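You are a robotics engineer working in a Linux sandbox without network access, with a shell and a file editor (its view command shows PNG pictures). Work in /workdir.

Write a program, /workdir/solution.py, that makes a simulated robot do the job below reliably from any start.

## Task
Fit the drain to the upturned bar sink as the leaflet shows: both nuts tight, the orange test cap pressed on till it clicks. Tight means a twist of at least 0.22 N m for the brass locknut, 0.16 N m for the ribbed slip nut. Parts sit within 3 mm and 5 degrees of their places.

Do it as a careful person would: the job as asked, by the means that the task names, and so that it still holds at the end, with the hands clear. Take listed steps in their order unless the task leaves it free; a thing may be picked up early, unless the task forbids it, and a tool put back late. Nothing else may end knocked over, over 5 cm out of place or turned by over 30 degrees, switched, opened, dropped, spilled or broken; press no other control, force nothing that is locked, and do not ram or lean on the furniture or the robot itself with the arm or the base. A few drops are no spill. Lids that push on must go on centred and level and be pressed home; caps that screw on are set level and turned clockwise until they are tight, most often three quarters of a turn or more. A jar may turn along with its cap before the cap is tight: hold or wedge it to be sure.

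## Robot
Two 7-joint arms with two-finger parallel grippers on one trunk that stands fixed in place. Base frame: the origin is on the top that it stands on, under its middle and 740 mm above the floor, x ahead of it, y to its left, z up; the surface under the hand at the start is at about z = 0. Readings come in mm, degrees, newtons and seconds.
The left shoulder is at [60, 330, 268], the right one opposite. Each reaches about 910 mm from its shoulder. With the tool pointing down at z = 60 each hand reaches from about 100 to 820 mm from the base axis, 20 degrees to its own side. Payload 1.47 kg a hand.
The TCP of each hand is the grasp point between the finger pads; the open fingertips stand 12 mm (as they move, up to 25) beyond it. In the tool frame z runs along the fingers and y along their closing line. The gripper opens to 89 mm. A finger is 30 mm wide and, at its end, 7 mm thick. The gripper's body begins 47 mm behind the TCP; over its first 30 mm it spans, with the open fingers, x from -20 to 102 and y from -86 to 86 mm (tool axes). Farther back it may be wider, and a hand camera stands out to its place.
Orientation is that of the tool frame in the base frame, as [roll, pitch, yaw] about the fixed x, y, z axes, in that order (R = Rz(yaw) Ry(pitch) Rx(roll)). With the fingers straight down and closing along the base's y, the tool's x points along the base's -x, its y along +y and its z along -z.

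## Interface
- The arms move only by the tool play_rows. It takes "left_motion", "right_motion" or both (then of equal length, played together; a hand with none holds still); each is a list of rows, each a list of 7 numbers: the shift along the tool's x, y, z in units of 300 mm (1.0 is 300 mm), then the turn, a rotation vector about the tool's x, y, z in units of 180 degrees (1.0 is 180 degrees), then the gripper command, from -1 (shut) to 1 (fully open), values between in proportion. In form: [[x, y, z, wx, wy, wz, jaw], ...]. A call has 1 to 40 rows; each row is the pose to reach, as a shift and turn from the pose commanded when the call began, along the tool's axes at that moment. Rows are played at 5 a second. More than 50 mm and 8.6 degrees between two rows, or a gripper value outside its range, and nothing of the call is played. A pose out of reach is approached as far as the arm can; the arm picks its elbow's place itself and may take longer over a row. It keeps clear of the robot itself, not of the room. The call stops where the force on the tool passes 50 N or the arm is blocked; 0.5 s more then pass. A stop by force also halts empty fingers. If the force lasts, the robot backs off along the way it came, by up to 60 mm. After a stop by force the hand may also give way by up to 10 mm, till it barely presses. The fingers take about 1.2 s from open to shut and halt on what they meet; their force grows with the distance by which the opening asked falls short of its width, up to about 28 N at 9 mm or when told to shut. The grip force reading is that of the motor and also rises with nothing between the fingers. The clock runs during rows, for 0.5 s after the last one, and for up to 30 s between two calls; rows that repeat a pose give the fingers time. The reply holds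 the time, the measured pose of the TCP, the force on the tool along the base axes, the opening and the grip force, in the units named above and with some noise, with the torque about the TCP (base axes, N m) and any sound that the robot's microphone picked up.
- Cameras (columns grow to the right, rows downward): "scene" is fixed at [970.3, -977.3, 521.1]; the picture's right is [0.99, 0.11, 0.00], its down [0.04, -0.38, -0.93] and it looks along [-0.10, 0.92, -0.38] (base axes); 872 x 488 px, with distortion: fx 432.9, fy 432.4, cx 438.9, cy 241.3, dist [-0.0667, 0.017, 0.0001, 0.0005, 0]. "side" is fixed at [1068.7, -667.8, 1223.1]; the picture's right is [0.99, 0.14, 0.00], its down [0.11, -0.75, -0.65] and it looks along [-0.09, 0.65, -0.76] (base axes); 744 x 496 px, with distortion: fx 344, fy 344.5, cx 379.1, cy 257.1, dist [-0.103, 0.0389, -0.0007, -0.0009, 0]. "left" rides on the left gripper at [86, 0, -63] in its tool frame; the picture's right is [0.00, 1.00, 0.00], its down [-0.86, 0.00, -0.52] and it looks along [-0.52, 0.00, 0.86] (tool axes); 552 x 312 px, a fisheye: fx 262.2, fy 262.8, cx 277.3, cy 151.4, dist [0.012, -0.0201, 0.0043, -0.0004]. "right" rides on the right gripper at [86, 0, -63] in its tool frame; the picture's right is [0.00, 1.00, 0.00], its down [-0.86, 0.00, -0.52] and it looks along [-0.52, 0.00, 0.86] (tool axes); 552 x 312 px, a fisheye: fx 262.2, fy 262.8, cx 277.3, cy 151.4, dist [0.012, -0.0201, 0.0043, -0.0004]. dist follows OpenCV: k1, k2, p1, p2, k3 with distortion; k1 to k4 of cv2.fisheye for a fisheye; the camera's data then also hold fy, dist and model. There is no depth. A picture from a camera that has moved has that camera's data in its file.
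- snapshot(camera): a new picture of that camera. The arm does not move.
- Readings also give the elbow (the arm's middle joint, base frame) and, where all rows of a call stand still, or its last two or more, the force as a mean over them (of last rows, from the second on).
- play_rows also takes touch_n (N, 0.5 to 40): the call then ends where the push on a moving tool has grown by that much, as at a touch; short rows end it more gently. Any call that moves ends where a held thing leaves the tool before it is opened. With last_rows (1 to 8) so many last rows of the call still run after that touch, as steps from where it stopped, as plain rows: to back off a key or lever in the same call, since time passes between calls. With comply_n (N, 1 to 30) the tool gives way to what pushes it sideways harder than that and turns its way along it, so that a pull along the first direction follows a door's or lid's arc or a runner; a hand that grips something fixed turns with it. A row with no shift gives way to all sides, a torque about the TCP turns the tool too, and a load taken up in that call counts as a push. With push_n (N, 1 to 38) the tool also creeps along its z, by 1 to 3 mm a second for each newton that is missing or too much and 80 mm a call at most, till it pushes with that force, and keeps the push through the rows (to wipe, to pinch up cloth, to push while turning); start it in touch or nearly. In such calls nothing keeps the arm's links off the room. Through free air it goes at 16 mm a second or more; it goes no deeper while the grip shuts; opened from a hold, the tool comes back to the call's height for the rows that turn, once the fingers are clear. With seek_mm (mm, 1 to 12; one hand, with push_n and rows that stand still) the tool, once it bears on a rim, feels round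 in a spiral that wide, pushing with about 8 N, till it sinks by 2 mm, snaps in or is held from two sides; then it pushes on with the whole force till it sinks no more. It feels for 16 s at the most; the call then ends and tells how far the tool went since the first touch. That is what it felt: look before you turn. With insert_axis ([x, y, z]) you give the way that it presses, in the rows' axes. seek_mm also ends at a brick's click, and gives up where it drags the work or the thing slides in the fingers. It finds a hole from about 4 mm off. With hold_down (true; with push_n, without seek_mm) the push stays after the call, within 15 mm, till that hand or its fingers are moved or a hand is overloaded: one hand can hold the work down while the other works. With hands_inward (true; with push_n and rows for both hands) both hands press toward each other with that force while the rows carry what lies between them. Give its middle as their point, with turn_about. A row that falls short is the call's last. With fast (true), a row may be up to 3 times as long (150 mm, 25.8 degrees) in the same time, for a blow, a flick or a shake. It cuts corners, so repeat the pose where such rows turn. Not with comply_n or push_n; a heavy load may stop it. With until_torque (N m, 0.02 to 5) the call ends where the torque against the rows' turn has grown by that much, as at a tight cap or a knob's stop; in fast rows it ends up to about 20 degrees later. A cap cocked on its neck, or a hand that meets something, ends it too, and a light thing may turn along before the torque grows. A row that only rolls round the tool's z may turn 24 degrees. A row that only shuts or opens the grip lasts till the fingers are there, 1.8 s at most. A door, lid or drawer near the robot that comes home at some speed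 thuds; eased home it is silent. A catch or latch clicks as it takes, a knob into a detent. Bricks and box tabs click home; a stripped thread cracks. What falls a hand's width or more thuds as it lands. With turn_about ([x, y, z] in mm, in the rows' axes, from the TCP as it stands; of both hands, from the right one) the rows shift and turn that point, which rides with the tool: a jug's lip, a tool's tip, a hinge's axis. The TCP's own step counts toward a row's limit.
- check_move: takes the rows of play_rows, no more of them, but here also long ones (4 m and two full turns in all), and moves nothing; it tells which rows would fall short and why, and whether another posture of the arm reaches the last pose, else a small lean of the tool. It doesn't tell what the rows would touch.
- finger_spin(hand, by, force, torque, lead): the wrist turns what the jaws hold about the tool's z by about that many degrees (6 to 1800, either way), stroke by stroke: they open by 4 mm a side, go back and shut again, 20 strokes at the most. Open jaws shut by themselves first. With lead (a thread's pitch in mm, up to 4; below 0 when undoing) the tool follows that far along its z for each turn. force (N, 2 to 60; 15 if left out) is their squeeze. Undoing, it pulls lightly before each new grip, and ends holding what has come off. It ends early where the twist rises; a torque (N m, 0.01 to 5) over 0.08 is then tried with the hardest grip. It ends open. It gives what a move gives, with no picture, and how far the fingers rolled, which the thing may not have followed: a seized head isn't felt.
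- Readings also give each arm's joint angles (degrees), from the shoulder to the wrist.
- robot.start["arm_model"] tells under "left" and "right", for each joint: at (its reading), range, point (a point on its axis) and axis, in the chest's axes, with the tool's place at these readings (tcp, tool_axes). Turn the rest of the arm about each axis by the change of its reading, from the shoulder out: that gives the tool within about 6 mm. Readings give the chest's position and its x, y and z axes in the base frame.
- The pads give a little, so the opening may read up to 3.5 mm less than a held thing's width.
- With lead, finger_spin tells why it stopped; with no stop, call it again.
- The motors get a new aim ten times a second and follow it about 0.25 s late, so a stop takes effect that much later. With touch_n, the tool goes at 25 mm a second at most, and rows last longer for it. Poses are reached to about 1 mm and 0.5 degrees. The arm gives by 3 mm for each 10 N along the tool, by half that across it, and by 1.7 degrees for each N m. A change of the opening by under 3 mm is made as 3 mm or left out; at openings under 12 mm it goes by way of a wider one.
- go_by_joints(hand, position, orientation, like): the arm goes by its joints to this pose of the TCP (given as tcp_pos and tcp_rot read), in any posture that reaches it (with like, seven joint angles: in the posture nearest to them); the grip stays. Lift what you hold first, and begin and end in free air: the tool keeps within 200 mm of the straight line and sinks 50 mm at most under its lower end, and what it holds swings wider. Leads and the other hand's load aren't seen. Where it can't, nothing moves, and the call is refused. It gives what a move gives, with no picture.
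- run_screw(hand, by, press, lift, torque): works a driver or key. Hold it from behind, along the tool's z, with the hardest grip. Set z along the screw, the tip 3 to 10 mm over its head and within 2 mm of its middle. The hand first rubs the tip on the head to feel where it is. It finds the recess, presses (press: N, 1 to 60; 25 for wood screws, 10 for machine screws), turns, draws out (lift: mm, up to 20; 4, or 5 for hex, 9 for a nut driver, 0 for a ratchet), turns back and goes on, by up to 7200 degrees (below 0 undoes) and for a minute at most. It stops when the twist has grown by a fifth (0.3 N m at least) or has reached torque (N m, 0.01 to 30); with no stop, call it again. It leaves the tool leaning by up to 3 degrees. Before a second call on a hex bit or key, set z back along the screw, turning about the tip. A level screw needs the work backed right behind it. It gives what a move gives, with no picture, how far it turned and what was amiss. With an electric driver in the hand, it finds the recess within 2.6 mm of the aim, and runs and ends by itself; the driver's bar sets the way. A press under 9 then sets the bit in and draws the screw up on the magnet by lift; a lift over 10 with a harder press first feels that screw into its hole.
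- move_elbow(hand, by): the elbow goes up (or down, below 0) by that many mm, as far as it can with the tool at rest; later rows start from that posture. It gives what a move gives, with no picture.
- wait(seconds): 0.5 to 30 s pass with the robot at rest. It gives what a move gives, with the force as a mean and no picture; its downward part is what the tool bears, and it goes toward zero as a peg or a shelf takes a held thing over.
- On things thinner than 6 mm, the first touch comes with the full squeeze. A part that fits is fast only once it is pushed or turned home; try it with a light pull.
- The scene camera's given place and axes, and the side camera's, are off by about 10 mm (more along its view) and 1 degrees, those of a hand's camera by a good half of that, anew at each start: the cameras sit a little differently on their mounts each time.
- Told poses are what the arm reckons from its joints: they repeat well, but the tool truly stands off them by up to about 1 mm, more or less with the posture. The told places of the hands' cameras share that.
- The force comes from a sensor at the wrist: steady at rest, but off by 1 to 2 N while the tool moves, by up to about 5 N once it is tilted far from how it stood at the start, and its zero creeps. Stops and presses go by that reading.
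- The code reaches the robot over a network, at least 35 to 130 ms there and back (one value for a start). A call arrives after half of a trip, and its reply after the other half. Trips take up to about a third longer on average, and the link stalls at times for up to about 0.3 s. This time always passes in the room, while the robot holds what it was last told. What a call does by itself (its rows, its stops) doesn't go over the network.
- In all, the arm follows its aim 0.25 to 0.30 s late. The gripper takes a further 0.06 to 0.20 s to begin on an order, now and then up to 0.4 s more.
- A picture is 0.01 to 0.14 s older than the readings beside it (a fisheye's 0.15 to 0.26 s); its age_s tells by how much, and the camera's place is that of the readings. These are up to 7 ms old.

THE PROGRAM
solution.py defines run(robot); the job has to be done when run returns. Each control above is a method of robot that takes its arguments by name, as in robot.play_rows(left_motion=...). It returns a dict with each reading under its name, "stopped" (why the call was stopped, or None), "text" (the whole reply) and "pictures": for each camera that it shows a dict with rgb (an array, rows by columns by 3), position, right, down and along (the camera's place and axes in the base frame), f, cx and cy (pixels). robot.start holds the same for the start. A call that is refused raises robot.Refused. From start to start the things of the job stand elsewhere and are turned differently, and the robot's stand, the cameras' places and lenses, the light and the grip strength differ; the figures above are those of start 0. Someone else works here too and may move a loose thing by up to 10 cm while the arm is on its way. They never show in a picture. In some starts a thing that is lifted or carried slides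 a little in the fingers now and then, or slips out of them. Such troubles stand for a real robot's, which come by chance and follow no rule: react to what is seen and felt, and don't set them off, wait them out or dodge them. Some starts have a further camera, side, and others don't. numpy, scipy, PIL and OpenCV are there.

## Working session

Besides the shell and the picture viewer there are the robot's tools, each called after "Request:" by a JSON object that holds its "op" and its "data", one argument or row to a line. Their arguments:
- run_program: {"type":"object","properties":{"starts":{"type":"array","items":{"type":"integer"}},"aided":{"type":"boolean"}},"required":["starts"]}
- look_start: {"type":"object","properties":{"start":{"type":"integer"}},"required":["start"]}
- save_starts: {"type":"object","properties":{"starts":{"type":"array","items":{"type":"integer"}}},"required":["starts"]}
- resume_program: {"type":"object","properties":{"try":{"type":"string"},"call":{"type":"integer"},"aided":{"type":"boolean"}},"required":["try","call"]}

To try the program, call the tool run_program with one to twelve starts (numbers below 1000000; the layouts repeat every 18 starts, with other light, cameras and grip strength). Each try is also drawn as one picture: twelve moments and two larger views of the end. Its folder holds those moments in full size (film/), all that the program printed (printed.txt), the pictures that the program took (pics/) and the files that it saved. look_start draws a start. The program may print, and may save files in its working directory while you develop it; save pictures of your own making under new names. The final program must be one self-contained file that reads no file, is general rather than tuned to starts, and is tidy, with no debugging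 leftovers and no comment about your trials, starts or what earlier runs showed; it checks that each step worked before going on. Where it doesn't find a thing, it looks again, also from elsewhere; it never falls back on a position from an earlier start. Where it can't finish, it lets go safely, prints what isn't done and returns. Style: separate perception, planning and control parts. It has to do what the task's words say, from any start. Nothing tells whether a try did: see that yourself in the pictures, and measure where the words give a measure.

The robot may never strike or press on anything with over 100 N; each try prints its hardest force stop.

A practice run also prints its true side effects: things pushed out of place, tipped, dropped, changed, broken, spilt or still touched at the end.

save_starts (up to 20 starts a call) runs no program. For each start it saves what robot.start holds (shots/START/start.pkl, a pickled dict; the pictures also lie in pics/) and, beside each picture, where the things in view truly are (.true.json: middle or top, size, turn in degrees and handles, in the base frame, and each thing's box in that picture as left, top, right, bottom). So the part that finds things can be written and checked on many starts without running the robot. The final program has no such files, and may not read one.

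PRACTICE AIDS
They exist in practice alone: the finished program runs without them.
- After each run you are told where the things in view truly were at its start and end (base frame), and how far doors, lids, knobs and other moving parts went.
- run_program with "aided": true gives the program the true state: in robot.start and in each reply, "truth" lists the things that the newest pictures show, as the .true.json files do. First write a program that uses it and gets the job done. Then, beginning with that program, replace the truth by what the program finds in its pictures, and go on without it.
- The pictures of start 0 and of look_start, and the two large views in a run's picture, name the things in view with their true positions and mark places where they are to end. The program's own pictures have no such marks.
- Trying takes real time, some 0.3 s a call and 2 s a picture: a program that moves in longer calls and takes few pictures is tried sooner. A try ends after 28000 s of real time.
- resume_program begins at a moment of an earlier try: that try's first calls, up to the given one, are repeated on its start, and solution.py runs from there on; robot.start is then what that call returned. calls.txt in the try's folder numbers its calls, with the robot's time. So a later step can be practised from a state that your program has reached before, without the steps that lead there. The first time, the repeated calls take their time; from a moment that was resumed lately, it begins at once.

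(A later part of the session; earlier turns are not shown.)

Request:
{"op": "run_program", "data": {
  "starts": [228,229,230,231,232,233,234,235,236,237,238,239]
}}

```text
start 228: the program ran to its end; ended at 993 s after 631 calls; force stops 0; side effects: none; picture: runs/090_start228/film.png
truly, at the start (base frame, mm): upturned bar sink middle [514.0, 72.0, 70.0], turned 99.0 degrees; rubber gasket middle [623.0, -174.0, 23.0], turned 87.0 degrees; friction ring middle [539.0, -240.0, 22.0], turned 87.0 degrees; tailpiece washer middle [402.0, 423.0, 15.0], turned -179.0 degrees; flanged tailpiece middle [627.0, 347.0, 38.0], turned -101.0 degrees; brass locknut middle [463.0, -166.0, 27.0], turned 87.0 degrees; ribbed slip nut middle [481.0, 550.0, 14.0], turned -145.0 degrees; test cap middle [406.0, 276.0, 10.0], turned -4.0 degrees; leaflet middle [182.0, 42.0, 133.0], turned 91.0 degrees; ring board middle [541.0, -205.0, 11.0], turned 87.0 degrees; pipe board middle [467.0, 443.0, 15.0], turned 105.0 degrees
truly, at the end (base frame, mm): upturned bar sink middle [515.0, 73.0, 70.0], turned 98.0 degrees; rubber gasket middle [515.0, 74.0, 102.0], turned -179.0 degrees; friction ring middle [514.0, 73.0, 105.0], turned 177.0 degrees; tailpiece washer middle [515.0, 73.0, 141.0], turned 106.0 degrees; flanged tailpiece middle [514.0, 73.0, 180.0], turned 140.0 degrees; brass locknut middle [515.0, 73.0, 111.0], turned 150.0 degrees; ribbed slip nut middle [515.0, 73.0, 140.0], turned -112.0 degrees; test cap middle [514.0, 73.0, 212.0], turned -106.0 degrees; pipe board middle [467.0, 443.0, 15.0], turned 105.0 degrees
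Setback: the fingers did not close on the rubber gasket.
Fitted: rubber gasket.
Fitted: friction ring.
Fitted: locknut.
Fitted: tailpiece washer.
Fitted: tailpiece.
Fitted: slip nut.
Fitted: test cap.

start 229: the program ran to its end; ended at 997 s after 646 calls; force stops 0; side effects: none; picture: runs/090_start229/film.png
truly, at the start (base frame, mm): upturned bar sink middle [498.0, 9.0, 70.0], turned 12.0 degrees; rubber gasket middle [618.0, -266.0, 23.0], turned 77.0 degrees; friction ring middle [525.0, -316.0, 22.0], turned 77.0 degrees; tailpiece washer middle [621.0, 299.0, 17.0], turned 88.0 degrees; flanged tailpiece middle [370.0, 237.0, 38.0], turned -126.0 degrees; brass locknut middle [462.0, -230.0, 27.0], turned 77.0 degrees; ribbed slip nut middle [388.0, 424.0, 9.0], turned -25.0 degrees; test cap middle [634.0, 405.0, 19.0], turned -55.0 degrees; leaflet middle [194.0, 67.0, 133.0], turned 88.0 degrees; ring board middle [532.0, -282.0, 11.0], turned 77.0 degrees; pipe board middle [548.0, 358.0, 15.0], turned 99.0 degrees
truly, at the end (base frame, mm): upturned bar sink middle [499.0, 9.0, 70.0], turned 12.0 degrees; rubber gasket middle [498.0, 9.0, 102.0], turned -11.0 degrees; friction ring middle [500.0, 10.0, 105.0], turned 164.0 degrees; tailpiece washer middle [499.0, 9.0, 141.0], turned -9.0 degrees; flanged tailpiece middle [499.0, 10.0, 180.0], turned -117.0 degrees; brass locknut middle [499.0, 9.0, 111.0], turned 152.0 degrees; ribbed slip nut middle [499.0, 9.0, 140.0], turned -32.0 degrees; test cap middle [499.0, 10.0, 212.0], turned 162.0 degrees; pipe board middle [548.0, 358.0, 15.0], turned 99.0 degrees; ring board middle [532.0, -282.0, 11.0], turned 77.0 degrees
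truly, parts that move: teal box left front ear turns from 90 (shut) to 0 (open) degrees: 0 at the start, 0 to 0 on the way, 0 at the end; teal box front wall turns from 90 (shut) to 0 (open) degrees: 0 at the start, 0 to 0 on the way, 0 at the end; teal box right front ear turns from 90 (shut) to 0 (open) degrees: 0 at the start, 0 to 0 on the way, 0 at the end
Fitted: rubber gasket.
Fitted: friction ring.
Fitted: locknut.
Fitted: tailpiece washer.
Fitted: tailpiece.
Fitted: slip nut.
Fitted: test cap.

start 230: the program ran to its end; ended at 2379 s after 1489 calls; force stops 0; side effects: none; picture: runs/090_start230/film.png
truly, at the start (base frame, mm): upturned bar sink middle [481.0, 107.0, 70.0], turned 160.0 degrees; rubber gasket middle [604.0, -225.0, 23.0], turned 86.0 degrees; friction ring middle [519.0, -289.0, 22.0], turned 86.0 degrees; tailpiece washer middle [349.0, 469.0, 6.0], turned -74.0 degrees; flanged tailpiece middle [439.0, 374.0, 47.0], turned 6.0 degrees; brass locknut middle [444.0, -213.0, 27.0], turned 86.0 degrees; ribbed slip nut middle [631.0, 447.0, 9.0], turned -114.0 degrees; test cap middle [484.0, 522.0, 10.0], turned -1.0 degrees; leaflet middle [175.0, 33.0, 133.0], turned 87.0 degrees; ring board middle [521.0, -254.0, 11.0], turned 86.0 degrees
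truly, at the end (base frame, mm): upturned bar sink middle [480.0, 110.0, 70.0], turned 160.0 degrees; rubber gasket middle [479.0, 110.0, 102.0], turned -2.0 degrees; friction ring middle [481.0, 110.0, 105.0], turned 179.0 degrees; tailpiece washer middle [479.0, 109.0, 141.0], turned -104.0 degrees; flanged tailpiece middle [479.0, 110.0, 180.0], turned 25.0 degrees; brass locknut middle [480.0, 110.0, 111.0], turned 151.0 degrees; ribbed slip nut middle [491.0, 110.0, 208.0], turned -81.0 degrees; test cap middle [484.0, 522.0, 10.0], turned -1.0 degrees; pipe board middle [488.0, 403.0, 15.0], turned 89.0 degrees; ring board middle [521.0, -254.0, 11.0], turned 86.0 degrees
Fitted: rubber gasket.
Fitted: friction ring.
Fitted: locknut.
Setback: the left arm was stopped: stopped (left hand): the held thing left the tool; the commanded pose is now the measured one.
Setback: the tailpiece washer is not in the hand.
Fitted: tailpiece washer.
Setback: the tailpiece is no longer where it was.
Fitted: tailpiece.
Setback: the slip nut cannot be lowered as it is held.
Setback: the left arm was stopped: stopped (left hand): the held thing left the tool; the commanded pose is now the measured one.
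Setback: the slip nut is not in the hand.
Setback: the slip nut did not go on.
Setback: the slip nut is not seen on the spigot.
Setback: the slip nut is no longer where it was.
Setback: the slip nut is no longer where it was.
Setback: the slip nut is no longer where it was.
Setback: the slip nut is no longer where it was.
Setback: the slip nut is no longer where it was.
Setback: the slip nut is no longer where it was.
Setback: the slip nut is no longer where it was.
Setback: the slip nut is no longer where it was.
Setback: the slip nut is no longer where it was.
Stopped: the slip nut is no longer where it was. Not done: slip nut, test cap.

start 231: the program ran to its end; ended at 862 s after 567 calls; force stops 0; side effects: none; picture: runs/090_start231/film.png
truly, at the start (base frame, mm): upturned bar sink middle [472.0, 13.0, 70.0], turned -79.0 degrees; rubber gasket middle [600.0, -234.0, 23.0], turned 95.0 degrees; friction ring middle [527.0, -310.0, 22.0], turned 95.0 degrees; tailpiece washer middle [626.0, 371.0, 6.0], turned -102.0 degrees; flanged tailpiece middle [627.0, 492.0, 38.0], turned 129.0 degrees; brass locknut middle [441.0, -248.0, 27.0], turned 95.0 degrees; ribbed slip nut middle [493.0, 491.0, 9.0], turned -45.0 degrees; test cap middle [370.0, 394.0, 19.0], turned -139.0 degrees; leaflet middle [181.0, -12.0, 133.0], turned 96.0 degrees; ring board middle [524.0, -275.0, 11.0], turned 95.0 degrees; pipe board middle [462.0, 332.0, 15.0], turned 93.0 degrees
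truly, at the end (base frame, mm): upturned bar sink middle [471.0, 15.0, 70.0], turned -81.0 degrees; rubber gasket middle [470.0, 16.0, 102.0], turned 52.0 degrees; friction ring middle [471.0, 15.0, 105.0], turned 116.0 degrees; flanged tailpiece middle [472.0, 16.0, 180.0], turned -130.0 degrees; brass locknut middle [471.0, 15.0, 111.0], turned 109.0 degrees; ribbed slip nut middle [471.0, 15.0, 140.0], turned -119.0 degrees; test cap middle [472.0, 16.0, 212.0], turned -112.0 degrees; pipe board middle [462.0, 332.0, 15.0], turned 93.0 degrees; ring board middle [524.0, -275.0, 11.0], turned 95.0 degrees
Fitted: rubber gasket.
Fitted: friction ring.
Fitted: locknut.
Fitted: tailpiece washer.
Fitted: tailpiece.
Fitted: slip nut.
Fitted: test cap.

start 232: the program ran to its end; ended at 894 s after 610 calls; force stops 0; side effects: none; picture: runs/090_start232/film.png
truly, at the start (base frame, mm): upturned bar sink middle [490.0, 89.0, 70.0], turned 9.0 degrees; rubber gasket middle [615.0, -184.0, 23.0], turned 91.0 degrees; friction ring middle [537.0, -256.0, 22.0], turned 91.0 degrees; tailpiece washer middle [523.0, 548.0, 6.0], turned -24.0 degrees; flanged tailpiece middle [531.0, 281.0, 38.0], turned -12.0 degrees; brass locknut middle [456.0, -188.0, 27.0], turned 91.0 degrees; ribbed slip nut middle [629.0, 502.0, 9.0], turned 59.0 degrees; test cap middle [368.0, 297.0, 10.0], turned 109.0 degrees; leaflet middle [200.0, -9.0, 133.0], turned 96.0 degrees
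truly, at the end (base frame, mm): upturned bar sink middle [490.0, 90.0, 70.0], turned 7.0 degrees; rubber gasket middle [490.0, 91.0, 102.0], turned 2.0 degrees; friction ring middle [490.0, 90.0, 105.0], turned 177.0 degrees; tailpiece washer middle [490.0, 90.0, 141.0], turned -144.0 degrees; flanged tailpiece middle [490.0, 90.0, 180.0], turned -87.0 degrees; brass locknut middle [490.0, 90.0, 111.0], turned -160.0 degrees; ribbed slip nut middle [490.0, 90.0, 140.0], turned 167.0 degrees; test cap middle [490.0, 90.0, 212.0], turned 94.0 degrees; pipe board middle [490.0, 410.0, 15.0], turned 90.0 degrees
Fitted: rubber gasket.
Fitted: friction ring.
Fitted: locknut.
Fitted: tailpiece washer.
Fitted: tailpiece.
Fitted: slip nut.
Fitted: test cap.

start 233: the program ran to its end; ended at 1270 s after 862 calls; force stops 0; side effects: none; picture: runs/090_start233/film.png
truly, at the start (base frame, mm): upturned bar sink middle [438.0, 35.0, 70.0], turned 48.0 degrees; rubber gasket middle [331.0, -248.0, 23.0], turned 31.0 degrees; friction ring middle [230.0, -216.0, 22.0], turned 31.0 degrees; tailpiece washer middle [674.0, 416.0, 11.0], turned -107.0 degrees; flanged tailpiece middle [702.0, 100.0, 38.0], turned 13.0 degrees; brass locknut middle [248.0, -111.0, 27.0], turned 31.0 degrees; ribbed slip nut middle [588.0, 155.0, 9.0], turned 46.0 degrees; test cap middle [714.0, 367.0, 19.0], turned -145.0 degrees; leaflet middle [277.0, 303.0, 133.0], turned 49.0 degrees
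truly, at the end (base frame, mm): upturned bar sink middle [536.0, 238.0, 80.0], turned 47.0 degrees; rubber gasket middle [535.0, 241.0, 112.0], turned 160.0 degrees; friction ring middle [535.0, 241.0, 115.0], turned -3.0 degrees; tailpiece washer middle [674.0, 416.0, 11.0], turned -107.0 degrees; flanged tailpiece middle [702.0, 100.0, 38.0], turned 13.0 degrees; brass locknut middle [534.0, 240.0, 130.0], turned 157.0 degrees; ribbed slip nut middle [588.0, 155.0, 9.0], turned 46.0 degrees; test cap middle [714.0, 367.0, 19.0], turned -145.0 degrees; leaflet middle [277.0, 303.0, 133.0], turned 49.0 degrees; pipe board middle [690.0, 288.0, 15.0], turned 46.0 degrees
truly, parts that move: teal box front wall turns from 90 (shut) to 0 (open) degrees: 0 at the start, 0 to 0 on the way, 0 at the end
Fitted: rubber gasket.
Fitted: friction ring.
Setback: the locknut is not in the hand.
Setback: the left arm was stopped: stopped (left hand): the held thing left the tool; the commanded pose is now the measured one.
Setback: the friction ring was not found.
Setback: the friction ring was not found.
Setback: the friction ring was not found.
Setback: the friction ring was not found.
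Setback: the friction ring was not found.
Setback: the friction ring was not found.
Setback: the friction ring was not found.
Setback: the friction ring was not found.
Setback: the friction ring was not found.
Setback: the friction ring was not found.
Setback: the friction ring was not found.
Setback: the friction ring was not found.
Stopped: the friction ring was not found. Not done: friction ring, locknut, tailpiece washer, tailpiece, slip nut, test cap.

start 234: the program ran to its end; ended at 978 s after 656 calls; force stops 0; side effects: none; picture: runs/090_start234/film.png
truly, at the start (base frame, mm): upturned bar sink middle [492.0, 37.0, 70.0], turned -74.0 degrees; rubber gasket middle [609.0, -223.0, 23.0], turned 101.0 degrees; friction ring middle [544.0, -308.0, 22.0], turned 101.0 degrees; tailpiece washer middle [474.0, 485.0, 6.0], turned 35.0 degrees; flanged tailpiece middle [472.0, 310.0, 47.0], turned 163.0 degrees; brass locknut middle [452.0, -255.0, 27.0], turned 101.0 degrees; ribbed slip nut middle [632.0, 444.0, 9.0], turned -54.0 degrees; test cap middle [346.0, 393.0, 10.0], turned -162.0 degrees; leaflet middle [199.0, -36.0, 133.0], turned 90.0 degrees
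truly, at the end (base frame, mm): upturned bar sink middle [489.0, 36.0, 70.0], turned -77.0 degrees; rubber gasket middle [488.0, 36.0, 102.0], turned 175.0 degrees; friction ring middle [490.0, 36.0, 105.0], turned 175.0 degrees; tailpiece washer middle [489.0, 37.0, 141.0], turned -57.0 degrees; flanged tailpiece middle [489.0, 36.0, 180.0], turned 177.0 degrees; brass locknut middle [489.0, 36.0, 111.0], turned 167.0 degrees; ribbed slip nut middle [489.0, 36.0, 140.0], turned 36.0 degrees; test cap middle [489.0, 36.0, 212.0], turned -117.0 degrees; pipe board middle [490.0, 360.0, 15.0], turned 90.0 degrees; ring board middle [537.0, -273.0, 11.0], turned 101.0 degrees
Fitted: rubber gasket.
Fitted: friction ring.
Fitted: locknut.
Fitted: tailpiece washer.
Fitted: tailpiece.
Setback: the slip nut is no longer where it was.
Fitted: slip nut.
Fitted: test cap.

start 235: the program ran to its end; ended at 1861 s after 1143 calls; force stops 0; side effects: none; picture: runs/090_start235/film.png
truly, at the start (base frame, mm): upturned bar sink middle [479.0, 4.0, 70.0], turned -168.0 degrees; rubber gasket middle [583.0, -278.0, 23.0], turned 88.0 degrees; friction ring middle [500.0, -344.0, 22.0], turned 88.0 degrees; tailpiece washer middle [584.0, 227.0, 8.0], turned -32.0 degrees; flanged tailpiece middle [318.0, 363.0, 17.0], turned 88.0 degrees; brass locknut middle [423.0, -271.0, 27.0], turned 88.0 degrees; ribbed slip nut middle [610.0, 446.0, 9.0], turned 179.0 degrees; test cap middle [543.0, 315.0, 19.0], turned 102.0 degrees; leaflet middle [190.0, 51.0, 133.0], turned 88.0 degrees; ring board middle [501.0, -309.0, 11.0], turned 88.0 degrees
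truly, at the end (base frame, mm): upturned bar sink middle [478.0, 3.0, 70.0], turned -169.0 degrees; rubber gasket middle [478.0, 3.0, 102.0], turned 61.0 degrees; friction ring middle [478.0, 2.0, 105.0], turned 134.0 degrees; tailpiece washer middle [479.0, 3.0, 141.0], turned -8.0 degrees; flanged tailpiece middle [351.0, 820.0, -718.0], turned -6.0 degrees; brass locknut middle [478.0, 3.0, 111.0], turned 122.0 degrees; ribbed slip nut middle [610.0, 446.0, 9.0], turned 179.0 degrees; test cap middle [543.0, 315.0, 19.0], turned 102.0 degrees; ring board middle [502.0, -309.0, 11.0], turned 88.0 degrees; pipe board middle [467.0, 308.0, 15.0], turned 96.0 degrees
Fitted: rubber gasket.
Fitted: friction ring.
Fitted: locknut.
Fitted: tailpiece washer.
Setback: the left arm was stopped: stopped in row 3 (left hand): the held thing left the tool; the commanded pose is now the measured one.
Setback: the tailpiece is not in the hand.
Setback: the tailpiece was not found.
Setback: the tailpiece was not found.
Setback: the tailpiece was not found.
Setback: the tailpiece was not found.
Setback: the tailpiece was not found.
Setback: the tailpiece was not found.
Setback: the tailpiece was not found.
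Setback: the tailpiece was not found.
Setback: the tailpiece was not found.
Setback: the tailpiece was not found.
Setback: the tailpiece was not found.
Setback: the tailpiece was not found.
Stopped: the tailpiece was not found. Not done: tailpiece, slip nut, test cap.

start 236: the program ran to its end; ended at 1018 s after 643 calls; force stops 0; side effects: none; picture: runs/090_start236/film.png
truly, at the start (base frame, mm): upturned bar sink middle [493.0, 123.0, 70.0], turned -21.0 degrees; rubber gasket middle [604.0, -173.0, 23.0], turned 96.0 degrees; friction ring middle [532.0, -251.0, 22.0], turned 96.0 degrees; tailpiece washer middle [373.0, 339.0, 6.0], turned 138.0 degrees; flanged tailpiece middle [350.0, 439.0, 38.0], turned -62.0 degrees; brass locknut middle [445.0, -190.0, 27.0], turned 96.0 degrees; ribbed slip nut middle [554.0, 548.0, 9.0], turned 114.0 degrees; test cap middle [634.0, 412.0, 10.0], turned 178.0 degrees; leaflet middle [197.0, 28.0, 133.0], turned 90.0 degrees; pipe board middle [490.0, 410.0, 15.0], turned 90.0 degrees
truly, at the end (base frame, mm): upturned bar sink middle [494.0, 125.0, 70.0], turned -22.0 degrees; rubber gasket middle [493.0, 124.0, 102.0], turned -180.0 degrees; friction ring middle [493.0, 125.0, 105.0], turned 179.0 degrees; tailpiece washer middle [494.0, 124.0, 141.0], turned 105.0 degrees; flanged tailpiece middle [494.0, 124.0, 180.0], turned -94.0 degrees; brass locknut middle [494.0, 125.0, 111.0], turned -164.0 degrees; ribbed slip nut middle [494.0, 125.0, 140.0], turned -163.0 degrees; test cap middle [494.0, 124.0, 212.0], turned 19.0 degrees; pipe board middle [491.0, 414.0, 15.0], turned 88.0 degrees
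truly, parts that move: teal box left front ear turns from 90 (shut) to 0 (open) degrees: 0 at the start, 0 to 0 on the way, 0 at the end; teal box left inner wall turns from 90 (shut) to 0 (open) degrees: 0 at the start, 0 to 0 on the way, 0 at the end; teal box left outer wall turns from 90 (shut) to 0 (open) degrees: 0 at the start, 0 to 0 on the way, 0 at the end; teal box front wall turns from 90 (shut) to 0 (open) degrees: 0 at the start, 0 to 0 on the way, 0 at the end; teal box right front ear turns from 90 (shut) to 0 (open) degrees: 0 at the start, 0 to 0 on the way, 0 at the end
Fitted: rubber gasket.
Fitted: friction ring.
Fitted: locknut.
Fitted: tailpiece washer.
Fitted: tailpiece.
Setback: the left arm was stopped: stopped in row 4 (left hand): the held thing left the tool; the commanded pose is now the measured one.
Setback: the slip nut is not in the hand.
Fitted: slip nut.
Fitted: test cap.

start 237: the program ran to its end; ended at 968 s after 653 calls; force stops 0; side effects: none; picture: runs/090_start237/film.png
truly, at the start (base frame, mm): upturned bar sink middle [497.0, 12.0, 70.0], turned 99.0 degrees; rubber gasket middle [543.0, -245.0, 23.0], turned 107.0 degrees; friction ring middle [488.0, -335.0, 22.0], turned 107.0 degrees; tailpiece washer middle [400.0, 307.0, 6.0], turned -47.0 degrees; flanged tailpiece middle [510.0, 258.0, 17.0], turned 162.0 degrees; brass locknut middle [390.0, -292.0, 27.0], turned 107.0 degrees; ribbed slip nut middle [367.0, 418.0, 9.0], turned -86.0 degrees; test cap middle [618.0, 353.0, 16.0], turned 163.0 degrees; leaflet middle [179.0, -22.0, 133.0], turned 95.0 degrees; pipe board middle [517.0, 399.0, 15.0], turned 80.0 degrees
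truly, at the end (base frame, mm): upturned bar sink middle [494.0, 10.0, 70.0], turned 97.0 degrees; rubber gasket middle [494.0, 11.0, 102.0], turned 45.0 degrees; friction ring middle [494.0, 10.0, 105.0], turned -169.0 degrees; tailpiece washer middle [494.0, 10.0, 141.0], turned -83.0 degrees; flanged tailpiece middle [495.0, 10.0, 180.0], turned -75.0 degrees; brass locknut middle [494.0, 10.0, 111.0], turned 112.0 degrees; ribbed slip nut middle [494.0, 10.0, 140.0], turned 177.0 degrees; test cap middle [495.0, 10.0, 212.0], turned 45.0 degrees; pipe board middle [517.0, 399.0, 15.0], turned 80.0 degrees; ring board middle [477.0, -302.0, 11.0], turned 107.0 degrees
Fitted: rubber gasket.
Fitted: friction ring.
Fitted: locknut.
Fitted: tailpiece washer.
Fitted: tailpiece.
Fitted: slip nut.
Fitted: test cap.

start 238: the program ran to its end; ended at 1121 s after 781 calls; force stops 0; side effects: none; picture: runs/090_start238/film.png
truly, at the start (base frame, mm): upturned bar sink middle [420.0, 36.0, 70.0], turned 51.0 degrees; rubber gasket middle [280.0, -229.0, 23.0], turned 45.0 degrees; friction ring middle [174.0, -221.0, 22.0], turned 45.0 degrees; tailpiece washer middle [680.0, 70.0, 6.0], turned -172.0 degrees; flanged tailpiece middle [476.0, 290.0, 17.0], turned -126.0 degrees; brass locknut middle [168.0, -115.0, 27.0], turned 45.0 degrees; ribbed slip nut middle [718.0, 267.0, 15.0], turned -118.0 degrees; test cap middle [588.0, 177.0, 19.0], turned 101.0 degrees; leaflet middle [281.0, 324.0, 133.0], turned 46.0 degrees; ring board middle [199.0, -196.0, 11.0], turned 45.0 degrees
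truly, at the end (base frame, mm): upturned bar sink middle [420.0, 36.0, 70.0], turned 46.0 degrees; rubber gasket middle [419.0, 35.0, 102.0], turned 177.0 degrees; friction ring middle [419.0, 36.0, 105.0], turned -7.0 degrees; flanged tailpiece middle [420.0, 36.0, 180.0], turned 44.0 degrees; brass locknut middle [420.0, 36.0, 111.0], turned 2.0 degrees; ribbed slip nut middle [420.0, 36.0, 140.0], turned -124.0 degrees; test cap middle [420.0, 36.0, 212.0], turned 113.0 degrees; pipe board middle [618.0, 230.0, 15.0], turned 47.0 degrees; leaflet middle [281.0, 324.0, 133.0], turned 46.0 degrees
Fitted: rubber gasket.
Fitted: friction ring.
Setback: the locknut is not seen in the same place twice.
Fitted: locknut.
Fitted: tailpiece washer.
Setback: the tailpiece did not go on.
Fitted: tailpiece.
Fitted: slip nut.
Fitted: test cap.

start 239: the program ran to its end; ended at 1040 s after 704 calls; force stops 0; side effects: none; picture: runs/090_start239/film.png
truly, at the start (base frame, mm): upturned bar sink middle [512.0, 29.0, 70.0], turned 161.0 degrees; rubber gasket middle [559.0, -258.0, 23.0], turned 82.0 degrees; friction ring middle [471.0, -317.0, 22.0], turned 82.0 degrees; tailpiece washer middle [386.0, 319.0, 11.0], turned 130.0 degrees; flanged tailpiece middle [549.0, 218.0, 17.0], turned -5.0 degrees; brass locknut middle [401.0, -237.0, 27.0], turned 82.0 degrees; ribbed slip nut middle [635.0, 463.0, 9.0], turned 164.0 degrees; test cap middle [467.0, 263.0, 16.0], turned -70.0 degrees; leaflet middle [192.0, 26.0, 133.0], turned 89.0 degrees; ring board middle [475.0, -282.0, 11.0], turned 82.0 degrees
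truly, at the end (base frame, mm): upturned bar sink middle [509.0, 30.0, 70.0], turned 158.0 degrees; rubber gasket middle [510.0, 30.0, 102.0], turned -3.0 degrees; friction ring middle [510.0, 29.0, 105.0], turned 176.0 degrees; tailpiece washer middle [510.0, 30.0, 141.0], turned 20.0 degrees; flanged tailpiece middle [510.0, 30.0, 180.0], turned -44.0 degrees; brass locknut middle [509.0, 30.0, 111.0], turned 147.0 degrees; ribbed slip nut middle [509.0, 30.0, 140.0], turned 63.0 degrees; test cap middle [510.0, 30.0, 212.0], turned -134.0 degrees; pipe board middle [491.0, 360.0, 15.0], turned 90.0 degrees; ring board middle [475.0, -282.0, 11.0], turned 82.0 degrees
Fitted: rubber gasket.
Fitted: friction ring.
Fitted: locknut.
Setback: the fingers did not close on the tailpiece washer.
Fitted: tailpiece washer.
Fitted: tailpiece.
Fitted: slip nut.
Fitted: test cap.
```

```bash
cd /workdir; ls; ls -d tries/090* 2>/dev/null | head -20; cat dev/pm.py; wc -l src/*
```

```text
dev
log.txt
pics
runs
shots
solution.py
src
start0
import sys,glob,re
from PIL import Image, ImageDraw
run=sys.argv[1]; lo,hi=int(sys.argv[2]),int(sys.argv[3])
fs=sorted([f for f in glob.glob(f'/workdir/runs/{run}/pics/*.png') if not f.split('/')[-1].startswith('000_')],key=lambda f:int(f.split('/')[-1].split('_')[0]))
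calls=[l.split() for l in open(f'/workdir/runs/{run}/calls.txt') if 'snapshot' in l]
sel=[(f,c) for f,c in zip(fs,calls) if lo<=int(c[0])<=hi]
W,H=392,312; n=4
im=Image.new('RGB',(W*n,H*((len(sel)+n-1)//n)))
for i,(f,c) in enumerate(sel):
    p=Image.open(f).convert('RGB').crop((80,0,472,312))
    ImageDraw.Draw(p).text((5,5),f"call {c[0]} {c[1]}s {f.split('/')[-1]}",fill=(255,255,0))
    im.paste(p,((i%n)*W,(i//n)*H))
im.save('/workdir/pics/m.png')
    69 src/a_geom.py
   304 src/b_parts.py
   199 src/c_view.py
   105 src/c_workplace.py
   137 src/c_x_find.py
   136 src/c_y_close.py
   279 src/d_kin.py
   252 src/e_plan.py
   324 src/f_grasp.py
   122 src/g_arm.py
   142 src/h_mover.py
   187 src/i_scout.py
   500 src/j_fitter.py
   135 src/k_job.py
  2891 total
```

```bash
cd /workdir; ls runs | tail -14; for s in 230 233 235; do echo == $s; cat runs/090_start$s/printed.txt | head -60; done
```

```text
089_start226
089_start227
090_start228
090_start229
090_start230
090_start231
090_start232
090_start233
090_start234
090_start235
090_start236
090_start237
090_start238
090_start239
== 230
Fitted: rubber gasket.
Fitted: friction ring.
Fitted: locknut.
Setback: the left arm was stopped: stopped (left hand): the held thing left the tool; the commanded pose is now the measured one.
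Setback: the tailpiece washer is not in the hand.
Fitted: tailpiece washer.
Setback: the tailpiece is no longer where it was.
Fitted: tailpiece.
Setback: the slip nut cannot be lowered as it is held.
Setback: the left arm was stopped: stopped (left hand): the held thing left the tool; the commanded pose is now the measured one.
Setback: the slip nut is not in the hand.
Setback: the slip nut did not go on.
Setback: the slip nut is not seen on the spigot.
Setback: the slip nut is no longer where it was.
Setback: the slip nut is no longer where it was.
Setback: the slip nut is no longer where it was.
Setback: the slip nut is no longer where it was.
Setback: the slip nut is no longer where it was.
Setback: the slip nut is no longer where it was.
Setback: the slip nut is no longer where it was.
Setback: the slip nut is no longer where it was.
Setback: the slip nut is no longer where it was.
Stopped: the slip nut is no longer where it was. Not done: slip nut, test cap.
== 233
Fitted: rubber gasket.
Fitted: friction ring.
Setback: the locknut is not in the hand.
Setback: the left arm was stopped: stopped (left hand): the held thing left the tool; the commanded pose is now the measured one.
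Setback: the friction ring was not found.
Setback: the friction ring was not found.
Setback: the friction ring was not found.
Setback: the friction ring was not found.
Setback: the friction ring was not found.
Setback: the friction ring was not found.
Setback: the friction ring was not found.
Setback: the friction ring was not found.
Setback: the friction ring was not found.
Setback: the friction ring was not found.
Setback: the friction ring was not found.
Setback: the friction ring was not found.
Stopped: the friction ring was not found. Not done: friction ring, locknut, tailpiece washer, tailpiece, slip nut, test cap.
== 235
Fitted: rubber gasket.
Fitted: friction ring.
Fitted: locknut.
Fitted: tailpiece washer.
Setback: the left arm was stopped: stopped in row 3 (left hand): the held thing left the tool; the commanded pose is now the measured one.
Setback: the tailpiece is not in the hand.
Setback: the tailpiece was not found.
Setback: the tailpiece was not found.
Setback: the tailpiece was not found.
Setback: the tailpiece was not found.
Setback: the tailpiece was not found.
Setback: the tailpiece was not found.
Setback: the tailpiece was not found.
Setback: the tailpiece was not found.
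Setback: the tailpiece was not found.
Setback: the tailpiece was not found.
Setback: the tailpiece was not found.
Setback: the tailpiece was not found.
Stopped: the tailpiece was not found. Not done: tailpiece, slip nut, test cap.
```

```bash
cd /workdir; cat src/k_job.py src/i_scout.py
```

```text
# ----------------------------------------------------------------------------------------------------------------------
# The job: the steps in their order, each checked and tried again where it did not work
# ----------------------------------------------------------------------------------------------------------------------

class Job:
    """The steps in the leaflet's order; a step that does not work out is tried again from what is then seen."""
    MOST_SETBACKS = 14
    MISHAPS = (Setback, ValueError, LookupError)  # the last two arise where a picture gives nothing to work with

    def __init__(self, robot):
        self.cell = Cell()
        self.mover = Mover(robot, self.cell)
        self.scout = Scout(self.mover)
        self.fitter = Fitter(self.mover, self.scout)
        self.done = []
        self.stack_in_doubt = False
        self.snaps_before_cap = 0

    def run(self):
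        try:
            self.persist(self.scout.survey)
            self.persist(self.mover.unhook, self.scout.survey)
            self.persist(self.scout.calibrate_left, self.scout.survey)
            for part in PARTS:
                self.persist(lambda: self.fit_up_to(part), self.start_afresh)
        except self.MISHAPS as setback:
            print(f"Stopped: {setback}. Not done: {', '.join(part.name for part in PARTS if part not in self.done)}.")
        self.clear_hands()

    def persist(self, step, start_afresh=None):
        """Try a step until it works out, afresh after every third setback."""
        stale = False
        for attempt in itertools.count():
            try:
                for arm in self.mover.arms if attempt else ():
                    self.mover.withdraw(arm)
                if stale and start_afresh:
                    start_afresh()
                stale = False
                return step()
            except self.MISHAPS as setback:
                if attempt == self.MOST_SETBACKS:
                    raise
                stale = stale or attempt % 3 == 2
                print(f"Setback: {setback}.")

    @property
    def due(self):
        return PARTS[len(self.done)]

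    def start_afresh(self):
        """Empty the hands, put the arms away and forget where the part that is due and the sink were seen."""
        self.clear_hands()
        self.cell.loose.pop(self.due, None)
        self.scout.sink_lost = True

    def fit_up_to(self, part):
        """Fit the part. After a setback, see first that the one before it is still in its place, or fit that again."""
        self.fitter.check_grip()
        if self.scout.sink_lost:
            self.scout.find_sink_again()
        if self.stack_in_doubt and self.done:
            self.locate(self.due)
            if not self.cell.is_on_stack(self.due) and not self.scout.is_still_seated(self.done[-1]):
                self.done.pop()
        self.stack_in_doubt = True
        while part not in self.done:
            self.fit(self.due)
            print(f"Fitted: {self.due.name}.")
            self.done.append(self.due)
        self.stack_in_doubt = False

    def locate(self, part):
        if not (self.fitter.grasp or part in self.cell.loose or part in self.cell.fitted):
            self.scout.search(part, self.fitter.last_seen.get(part))

    def pick_up(self, part):
        """Take the part, if possible so that it can go on the spigot; draw it out first where it is hemmed in."""
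        with suppress(NoWay):
            return self.fitter.take(part)
        self.scout.examine(part)
        for for_spigot in (True, False):
            with suppress(NoWay):
                return self.fitter.take(part, for_spigot)
        self.fitter.drag_out(part)
        return self.fitter.take(part, for_spigot=False)

    def fetch(self, part):
        fitter = self.fitter
        if fitter.grasp is None:
            self.pick_up(part)
        if not fitter.can_place() and part is not TAILPIECE and fitter.grasp.held.tilt < 130:
            fitter.hand_over()
        if not fitter.can_place():
            fitter.lay_ready()
            fitter.take(part)

    def fit(self, part):
        cell, fitter = self.cell, self.fitter
        if fitter.grasp and fitter.grasp.part != part:
            fitter.put_back()
        self.locate(part)
        if part not in cell.fitted:
            self.fetch(part)
            self.snaps_before_cap = fitter.snaps()
            fitter.place()
        if part in RINGS and cell.lies_on_top(part):
            fitter.shove(part)
        if part in RINGS and not cell.rests_well(part) and not cell.lies_on_top(part):
            fitter.tamp(part)
        if not cell.rests_well(part):
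            if part not in RINGS:
                cell.loose[part] = cell.fitted.pop(part)
            raise Setback(f"the {part.name} is hung up")
        if part in THREADS and not fitter.screw_down(part):
            raise Setback(f"the {part.name} is not tight on its seat")
        if part is CAP and not fitter.press_cap(self.snaps_before_cap):
            raise Setback("the cap did not snap on")

    def clear_hands(self):
        try:
            if self.fitter.grasp:
                self.fitter.put_back()
            for arm in self.mover.arms:
                self.mover.withdraw(arm)
                if self.cell.unhooked:
                    self.mover.park(arm)
        except self.MISHAPS as setback:
            print(f"The hands could not be put away: {setback}.")


def run(robot):
    Job(robot).run()


class Scout:
    """Takes the hand cameras to where they see things, and keeps the cell up to date."""
    OVERVIEWS = (((400, 0, 0), 90), ((480, -20, 0), 0), ((480, -150, 0), 45), ((480, 100, 0), 30))
    SPIGOT_VIEWS = ((300, 0, 24), (190, -70, 0), (190, 20, 0), (190, 110, 12))
    SEARCH_SPOTS = ((0, 330), (0, -300), (-130, 430), (130, 430), (130, 200), (-130, 220), (130, -200), (-130, -200),
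                    (130, 0), (-130, 0))
    SEARCH_ANGLES = ((0, 24), (0, 4), (90, 4), (-90, 4))  # yaw and lean; the next is taken after a search in vain
    SEEN, HELD, ON_STACK = 1.0, 1.0, 1.15  # least scores of a part that is loose, in the hand, on the spigot
    SPIGOT_SEEN, STACK_SEEN, BOARD_SEEN, SINK_SEEN, LEAFLET_SEEN = 0.38, 0.3, 0.5, 0.3, 0.25

    def __init__(self, mover):
        self.mover, self.cell = mover, mover.cell
        self.sink_lost = False
        self.vain_searches = 0

    def view_of(self, target, distance, yaw, lean, freedom=180, opening=0.0, arm=None):
        """A picture of the target from the given hand, or else from any that is empty."""
        arms = [arm] if arm else [arm for arm in self.mover.arms if arm.is_empty]
        arm = self.mover.start(view_options(target, distance, yaw, lean, freedom), arms).arm
        arm.grip(opening)
        return self.mover.look(arm)

    def survey(self):
        """Find sink, leaflet, bench and parts with the right hand, which is free from the start."""
        cell, right, views = self.cell, self.mover.right, []
        cell.sink = cell.leaflet = cell.bench = None
        for target, yaw in self.OVERVIEWS:
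            views.append(self.view_of(vec(*target), 640, yaw, 31, freedom=15, arm=right))
            if len(views) > 1:
                (sink, sink_score), (leaflet, leaflet_score) = find_sink(views, vec(450, 0, 0)), find_leaflet(views)
                if sink_score > self.SINK_SEEN and leaflet_score > self.LEAFLET_SEEN:
                    break
        else:
            raise Setback("the sink and the leaflet were not both found")
        cell.sink, cell.leaflet = sink, leaflet
        close = self.calibrate(right, views)
        cell.leaflet = fit(LEAFLET, find_leaflet(views)[0], views + close, LEVEL_SLACK)
        cell.bench = find_bench(views + close, cell.leaflet)
        self.spot_board(views + close[:1])
        self.spot_parts(views[-1])
        self.spot_parts(close[0])

    def calibrate(self, arm, earlier=()):
        """Find how the camera sits on its hand from views of the bare spigot; returns those views."""
        side, views = -np.sign(arm.kin.shoulder[1]), []
        for distance, yaw, lean in self.SPIGOT_VIEWS:
            views.append(self.view_of(self.cell.sink.centre, distance, side * yaw, lean, freedom=60, arm=arm))
        mount, sink = calibrate([*earlier, *views], self.cell.sink)
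        for view in (*earlier, *views):
            view.remount(mount)
        if agreement(SPIGOT, sink, views) < self.SPIGOT_SEEN:
            raise Setback("the spigot was not found")
        arm.mount, arm.wood, self.cell.sink = mount, views[0].wood, sink
        return views

    def calibrate_left(self):
        self.spot_parts(self.calibrate(self.mover.left)[0])

    def find_sink_again(self):
        cell = self.cell
        views = [self.view_of(at_height(cell.sink.centre, 0), 560, yaw, 24) for yaw in (0, 90)]
        sink, score = find_sink(views, cell.sink.centre)
        if score < self.SINK_SEEN:
            raise Setback("the sink was not found")
        turned = wrap(bearing(sink.axes[:, 0]) - bearing(cell.sink.axes[:, 0]), 90)
        cell.move_sink(Pose(sink.centre, turn(UP, turned) @ cell.sink.axes))
        self.sink_lost = False

    def spot_board(self, views):
        """Find the board with the pegs, on the sink's left; the one on its right holds the rings."""
        cell = self.cell
        pose, score = find_board(views, cell.sink.centre + cell.bench.axes @ vec(0, 330, 0))
        on_the_left = (pose.centre - cell.sink.centre) @ cell.bench.axes[:, 1] > 0
        if score > self.BOARD_SEEN and on_the_left and cell.rim(0).distance(pose.centre) > 50:
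            cell.board = pose

    def spot_parts(self, view):
        """Note the parts that the view shows among those whose place is not known."""
        wanted = [part for part in PARTS if part not in self.cell.loose and part not in self.cell.fitted]
        self.note_loose([(sighting, part) for part in wanted for sighting in sight_loose(part, view, self.cell)])

    def note_loose(self, found):
        """Take over the clear ones among pairs of sighting and part; each spot holds one part."""
        for sighting, part in sorted(found, key=lambda pair: -pair[0].score):
            free = all(gap_xy(sighting.pose.centre, pose.centre) > 30 for pose in self.cell.loose.values())
            if sighting.score > self.SEEN and free and part not in self.cell.loose:
                self.cell.loose[part] = sighting.pose

    def search(self, part, last_seen):
        """Look for a part where it was last seen, and then all over the sink and the bench."""
        cell = self.cell
        if last_seen is not None and gap_xy(last_seen, cell.sink.centre) < 80:
            self.is_seen_resting(self.side_views(part.rest, (0, 90) if part in RINGS else (0,)), part, part.rest)
        spots = [at_height(cell.sink.centre, 0) + cell.bench.axes @ vec(x, y, 0) for x, y in self.SEARCH_SPOTS]
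        if last_seen is not None:
            spots = [at_height(last_seen, 0)] + sorted(spots, key=lambda spot: gap_xy(spot, last_seen))
        yaw, lean = self.SEARCH_ANGLES[self.vain_searches % len(self.SEARCH_ANGLES)]
        for spot in spots:
            if part not in cell.loose and part not in cell.fitted:
                with suppress(NoWay):
                    self.search_view(part, self.view_of(spot, 400, yaw, lean))
        if part not in cell.loose and part not in cell.fitted:
            self.vain_searches += 1
            raise Setback(f"the {part.name} was not found")
        self.vain_searches = 0

    def search_view(self, part, view):
        self.spot_board([view])
        self.spot_parts(view)
        if part not in self.cell.loose:
            found = sight_loose(part, view, self.cell, any_way=True) + sight_on_sink(part, view, self.cell)
            self.note_loose([(sighting, part) for sighting in found])

    def examine(self, part):
        """Correct the pose of a loose part from close views of two of its sides."""
        views = []
        for yaw in (0, 90):
            options = view_options(self.cell.loose[part].centre, 210, yaw, 12, 180)
            self.look_closer(self.mover.start(options, self.mover.arms).arm, part, views)

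    def look_closer(self, arm, part, views):
        """Add a view of a loose part, and correct its pose. Views from before it was moved are dropped."""
        cell, view = self.cell, self.mover.look(arm)
        before = cell.loose.pop(part)
        sighting = sight_again(part, view, before, cell)
        if sighting.score < self.SEEN:
            self.spot_parts(view)
            raise Setback(f"the {part.name} is no longer where it was")
        views[:] = [*views, view] if gap_xy(sighting.pose.centre, before.centre) < 5 else [view]
        cell.loose[part] = pose = refine(part, sighting.pose, views, cell)
        if any(block.distance(pose.centre) < 60 for block in cell.board_blocks()):
            cell.board = fit(BOARD, cell.board, views, (1, 1, 0.01, 0.01, 0.01, 0.3), [(part.shape, pose)])

    def check_stack(self, view, others=()):
        """Correct the sink's place from a view of the stack."""
        sighting = sight_stack(view, self.cell, others)
        self.sink_lost = sighting.score < self.STACK_SEEN
        if self.sink_lost:
            raise Setback("the sink is no longer where it was")
        self.cell.move_sink(sighting.pose)

    def inspect(self, view, part, height):
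        """Note how the part sits on the spigot. What does not look right is looked at again from the side."""
        self.is_seen_resting(itertools.chain([view], self.side_views(height, (0,))), part, height)
        if part not in self.cell.fitted:
            raise Setback(f"the {part.name} is not seen on the spigot")

    def is_still_seated(self, part):
        return self.is_seen_resting(self.side_views(part.seat, (90, 0)), part, part.seat)

    def is_seen_resting(self, views, part, height):
        """Go through the views till one shows the part resting well on the spigot, and note the clearest sighting."""
        best = None
        for view in views:
            sighting = self.sight_fitted(view, part, height)
            if best is None or sighting.score > best.score - 0.1:
                best = sighting
            if self.note_fitted(best, part, height):
                return True
        return False

    def side_views(self, height, yaws):
        """Pictures of the stack from those sides, each taken when it is asked for."""
        for yaw in yaws:
            for arm in self.mover.arms:
                self.mover.withdraw(arm)
            yield self.view_of(at_height(self.cell.sink.centre, height), 240, yaw, -20, opening=75.0)

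    def sight_fitted(self, view, part, height):
        """Look for the part on the spigot, where it is expected at that height."""
        self.cell.centre_on_stack(part, height)
        with suppress(Setback):  # a missing part spoils the view of the stack as much as a moved sink does
            self.check_stack(view)
        return sight_on_stack(part, view, self.cell, self.cell.fitted[part])

    def note_fitted(self, sighting, part, height):
        """Take over a sighting on the spigot; whether it shows the part resting well at that height."""
        cell = self.cell
        cell.fitted[part] = sighting.pose
        if sighting.score < self.ON_STACK:
            del cell.fitted[part]
        elif cell.rests_well(part) and -4.5 < sighting.pose.centre[2] - height < 2.8:
            cell.centre_on_stack(part, height)
            return True
        return False
```

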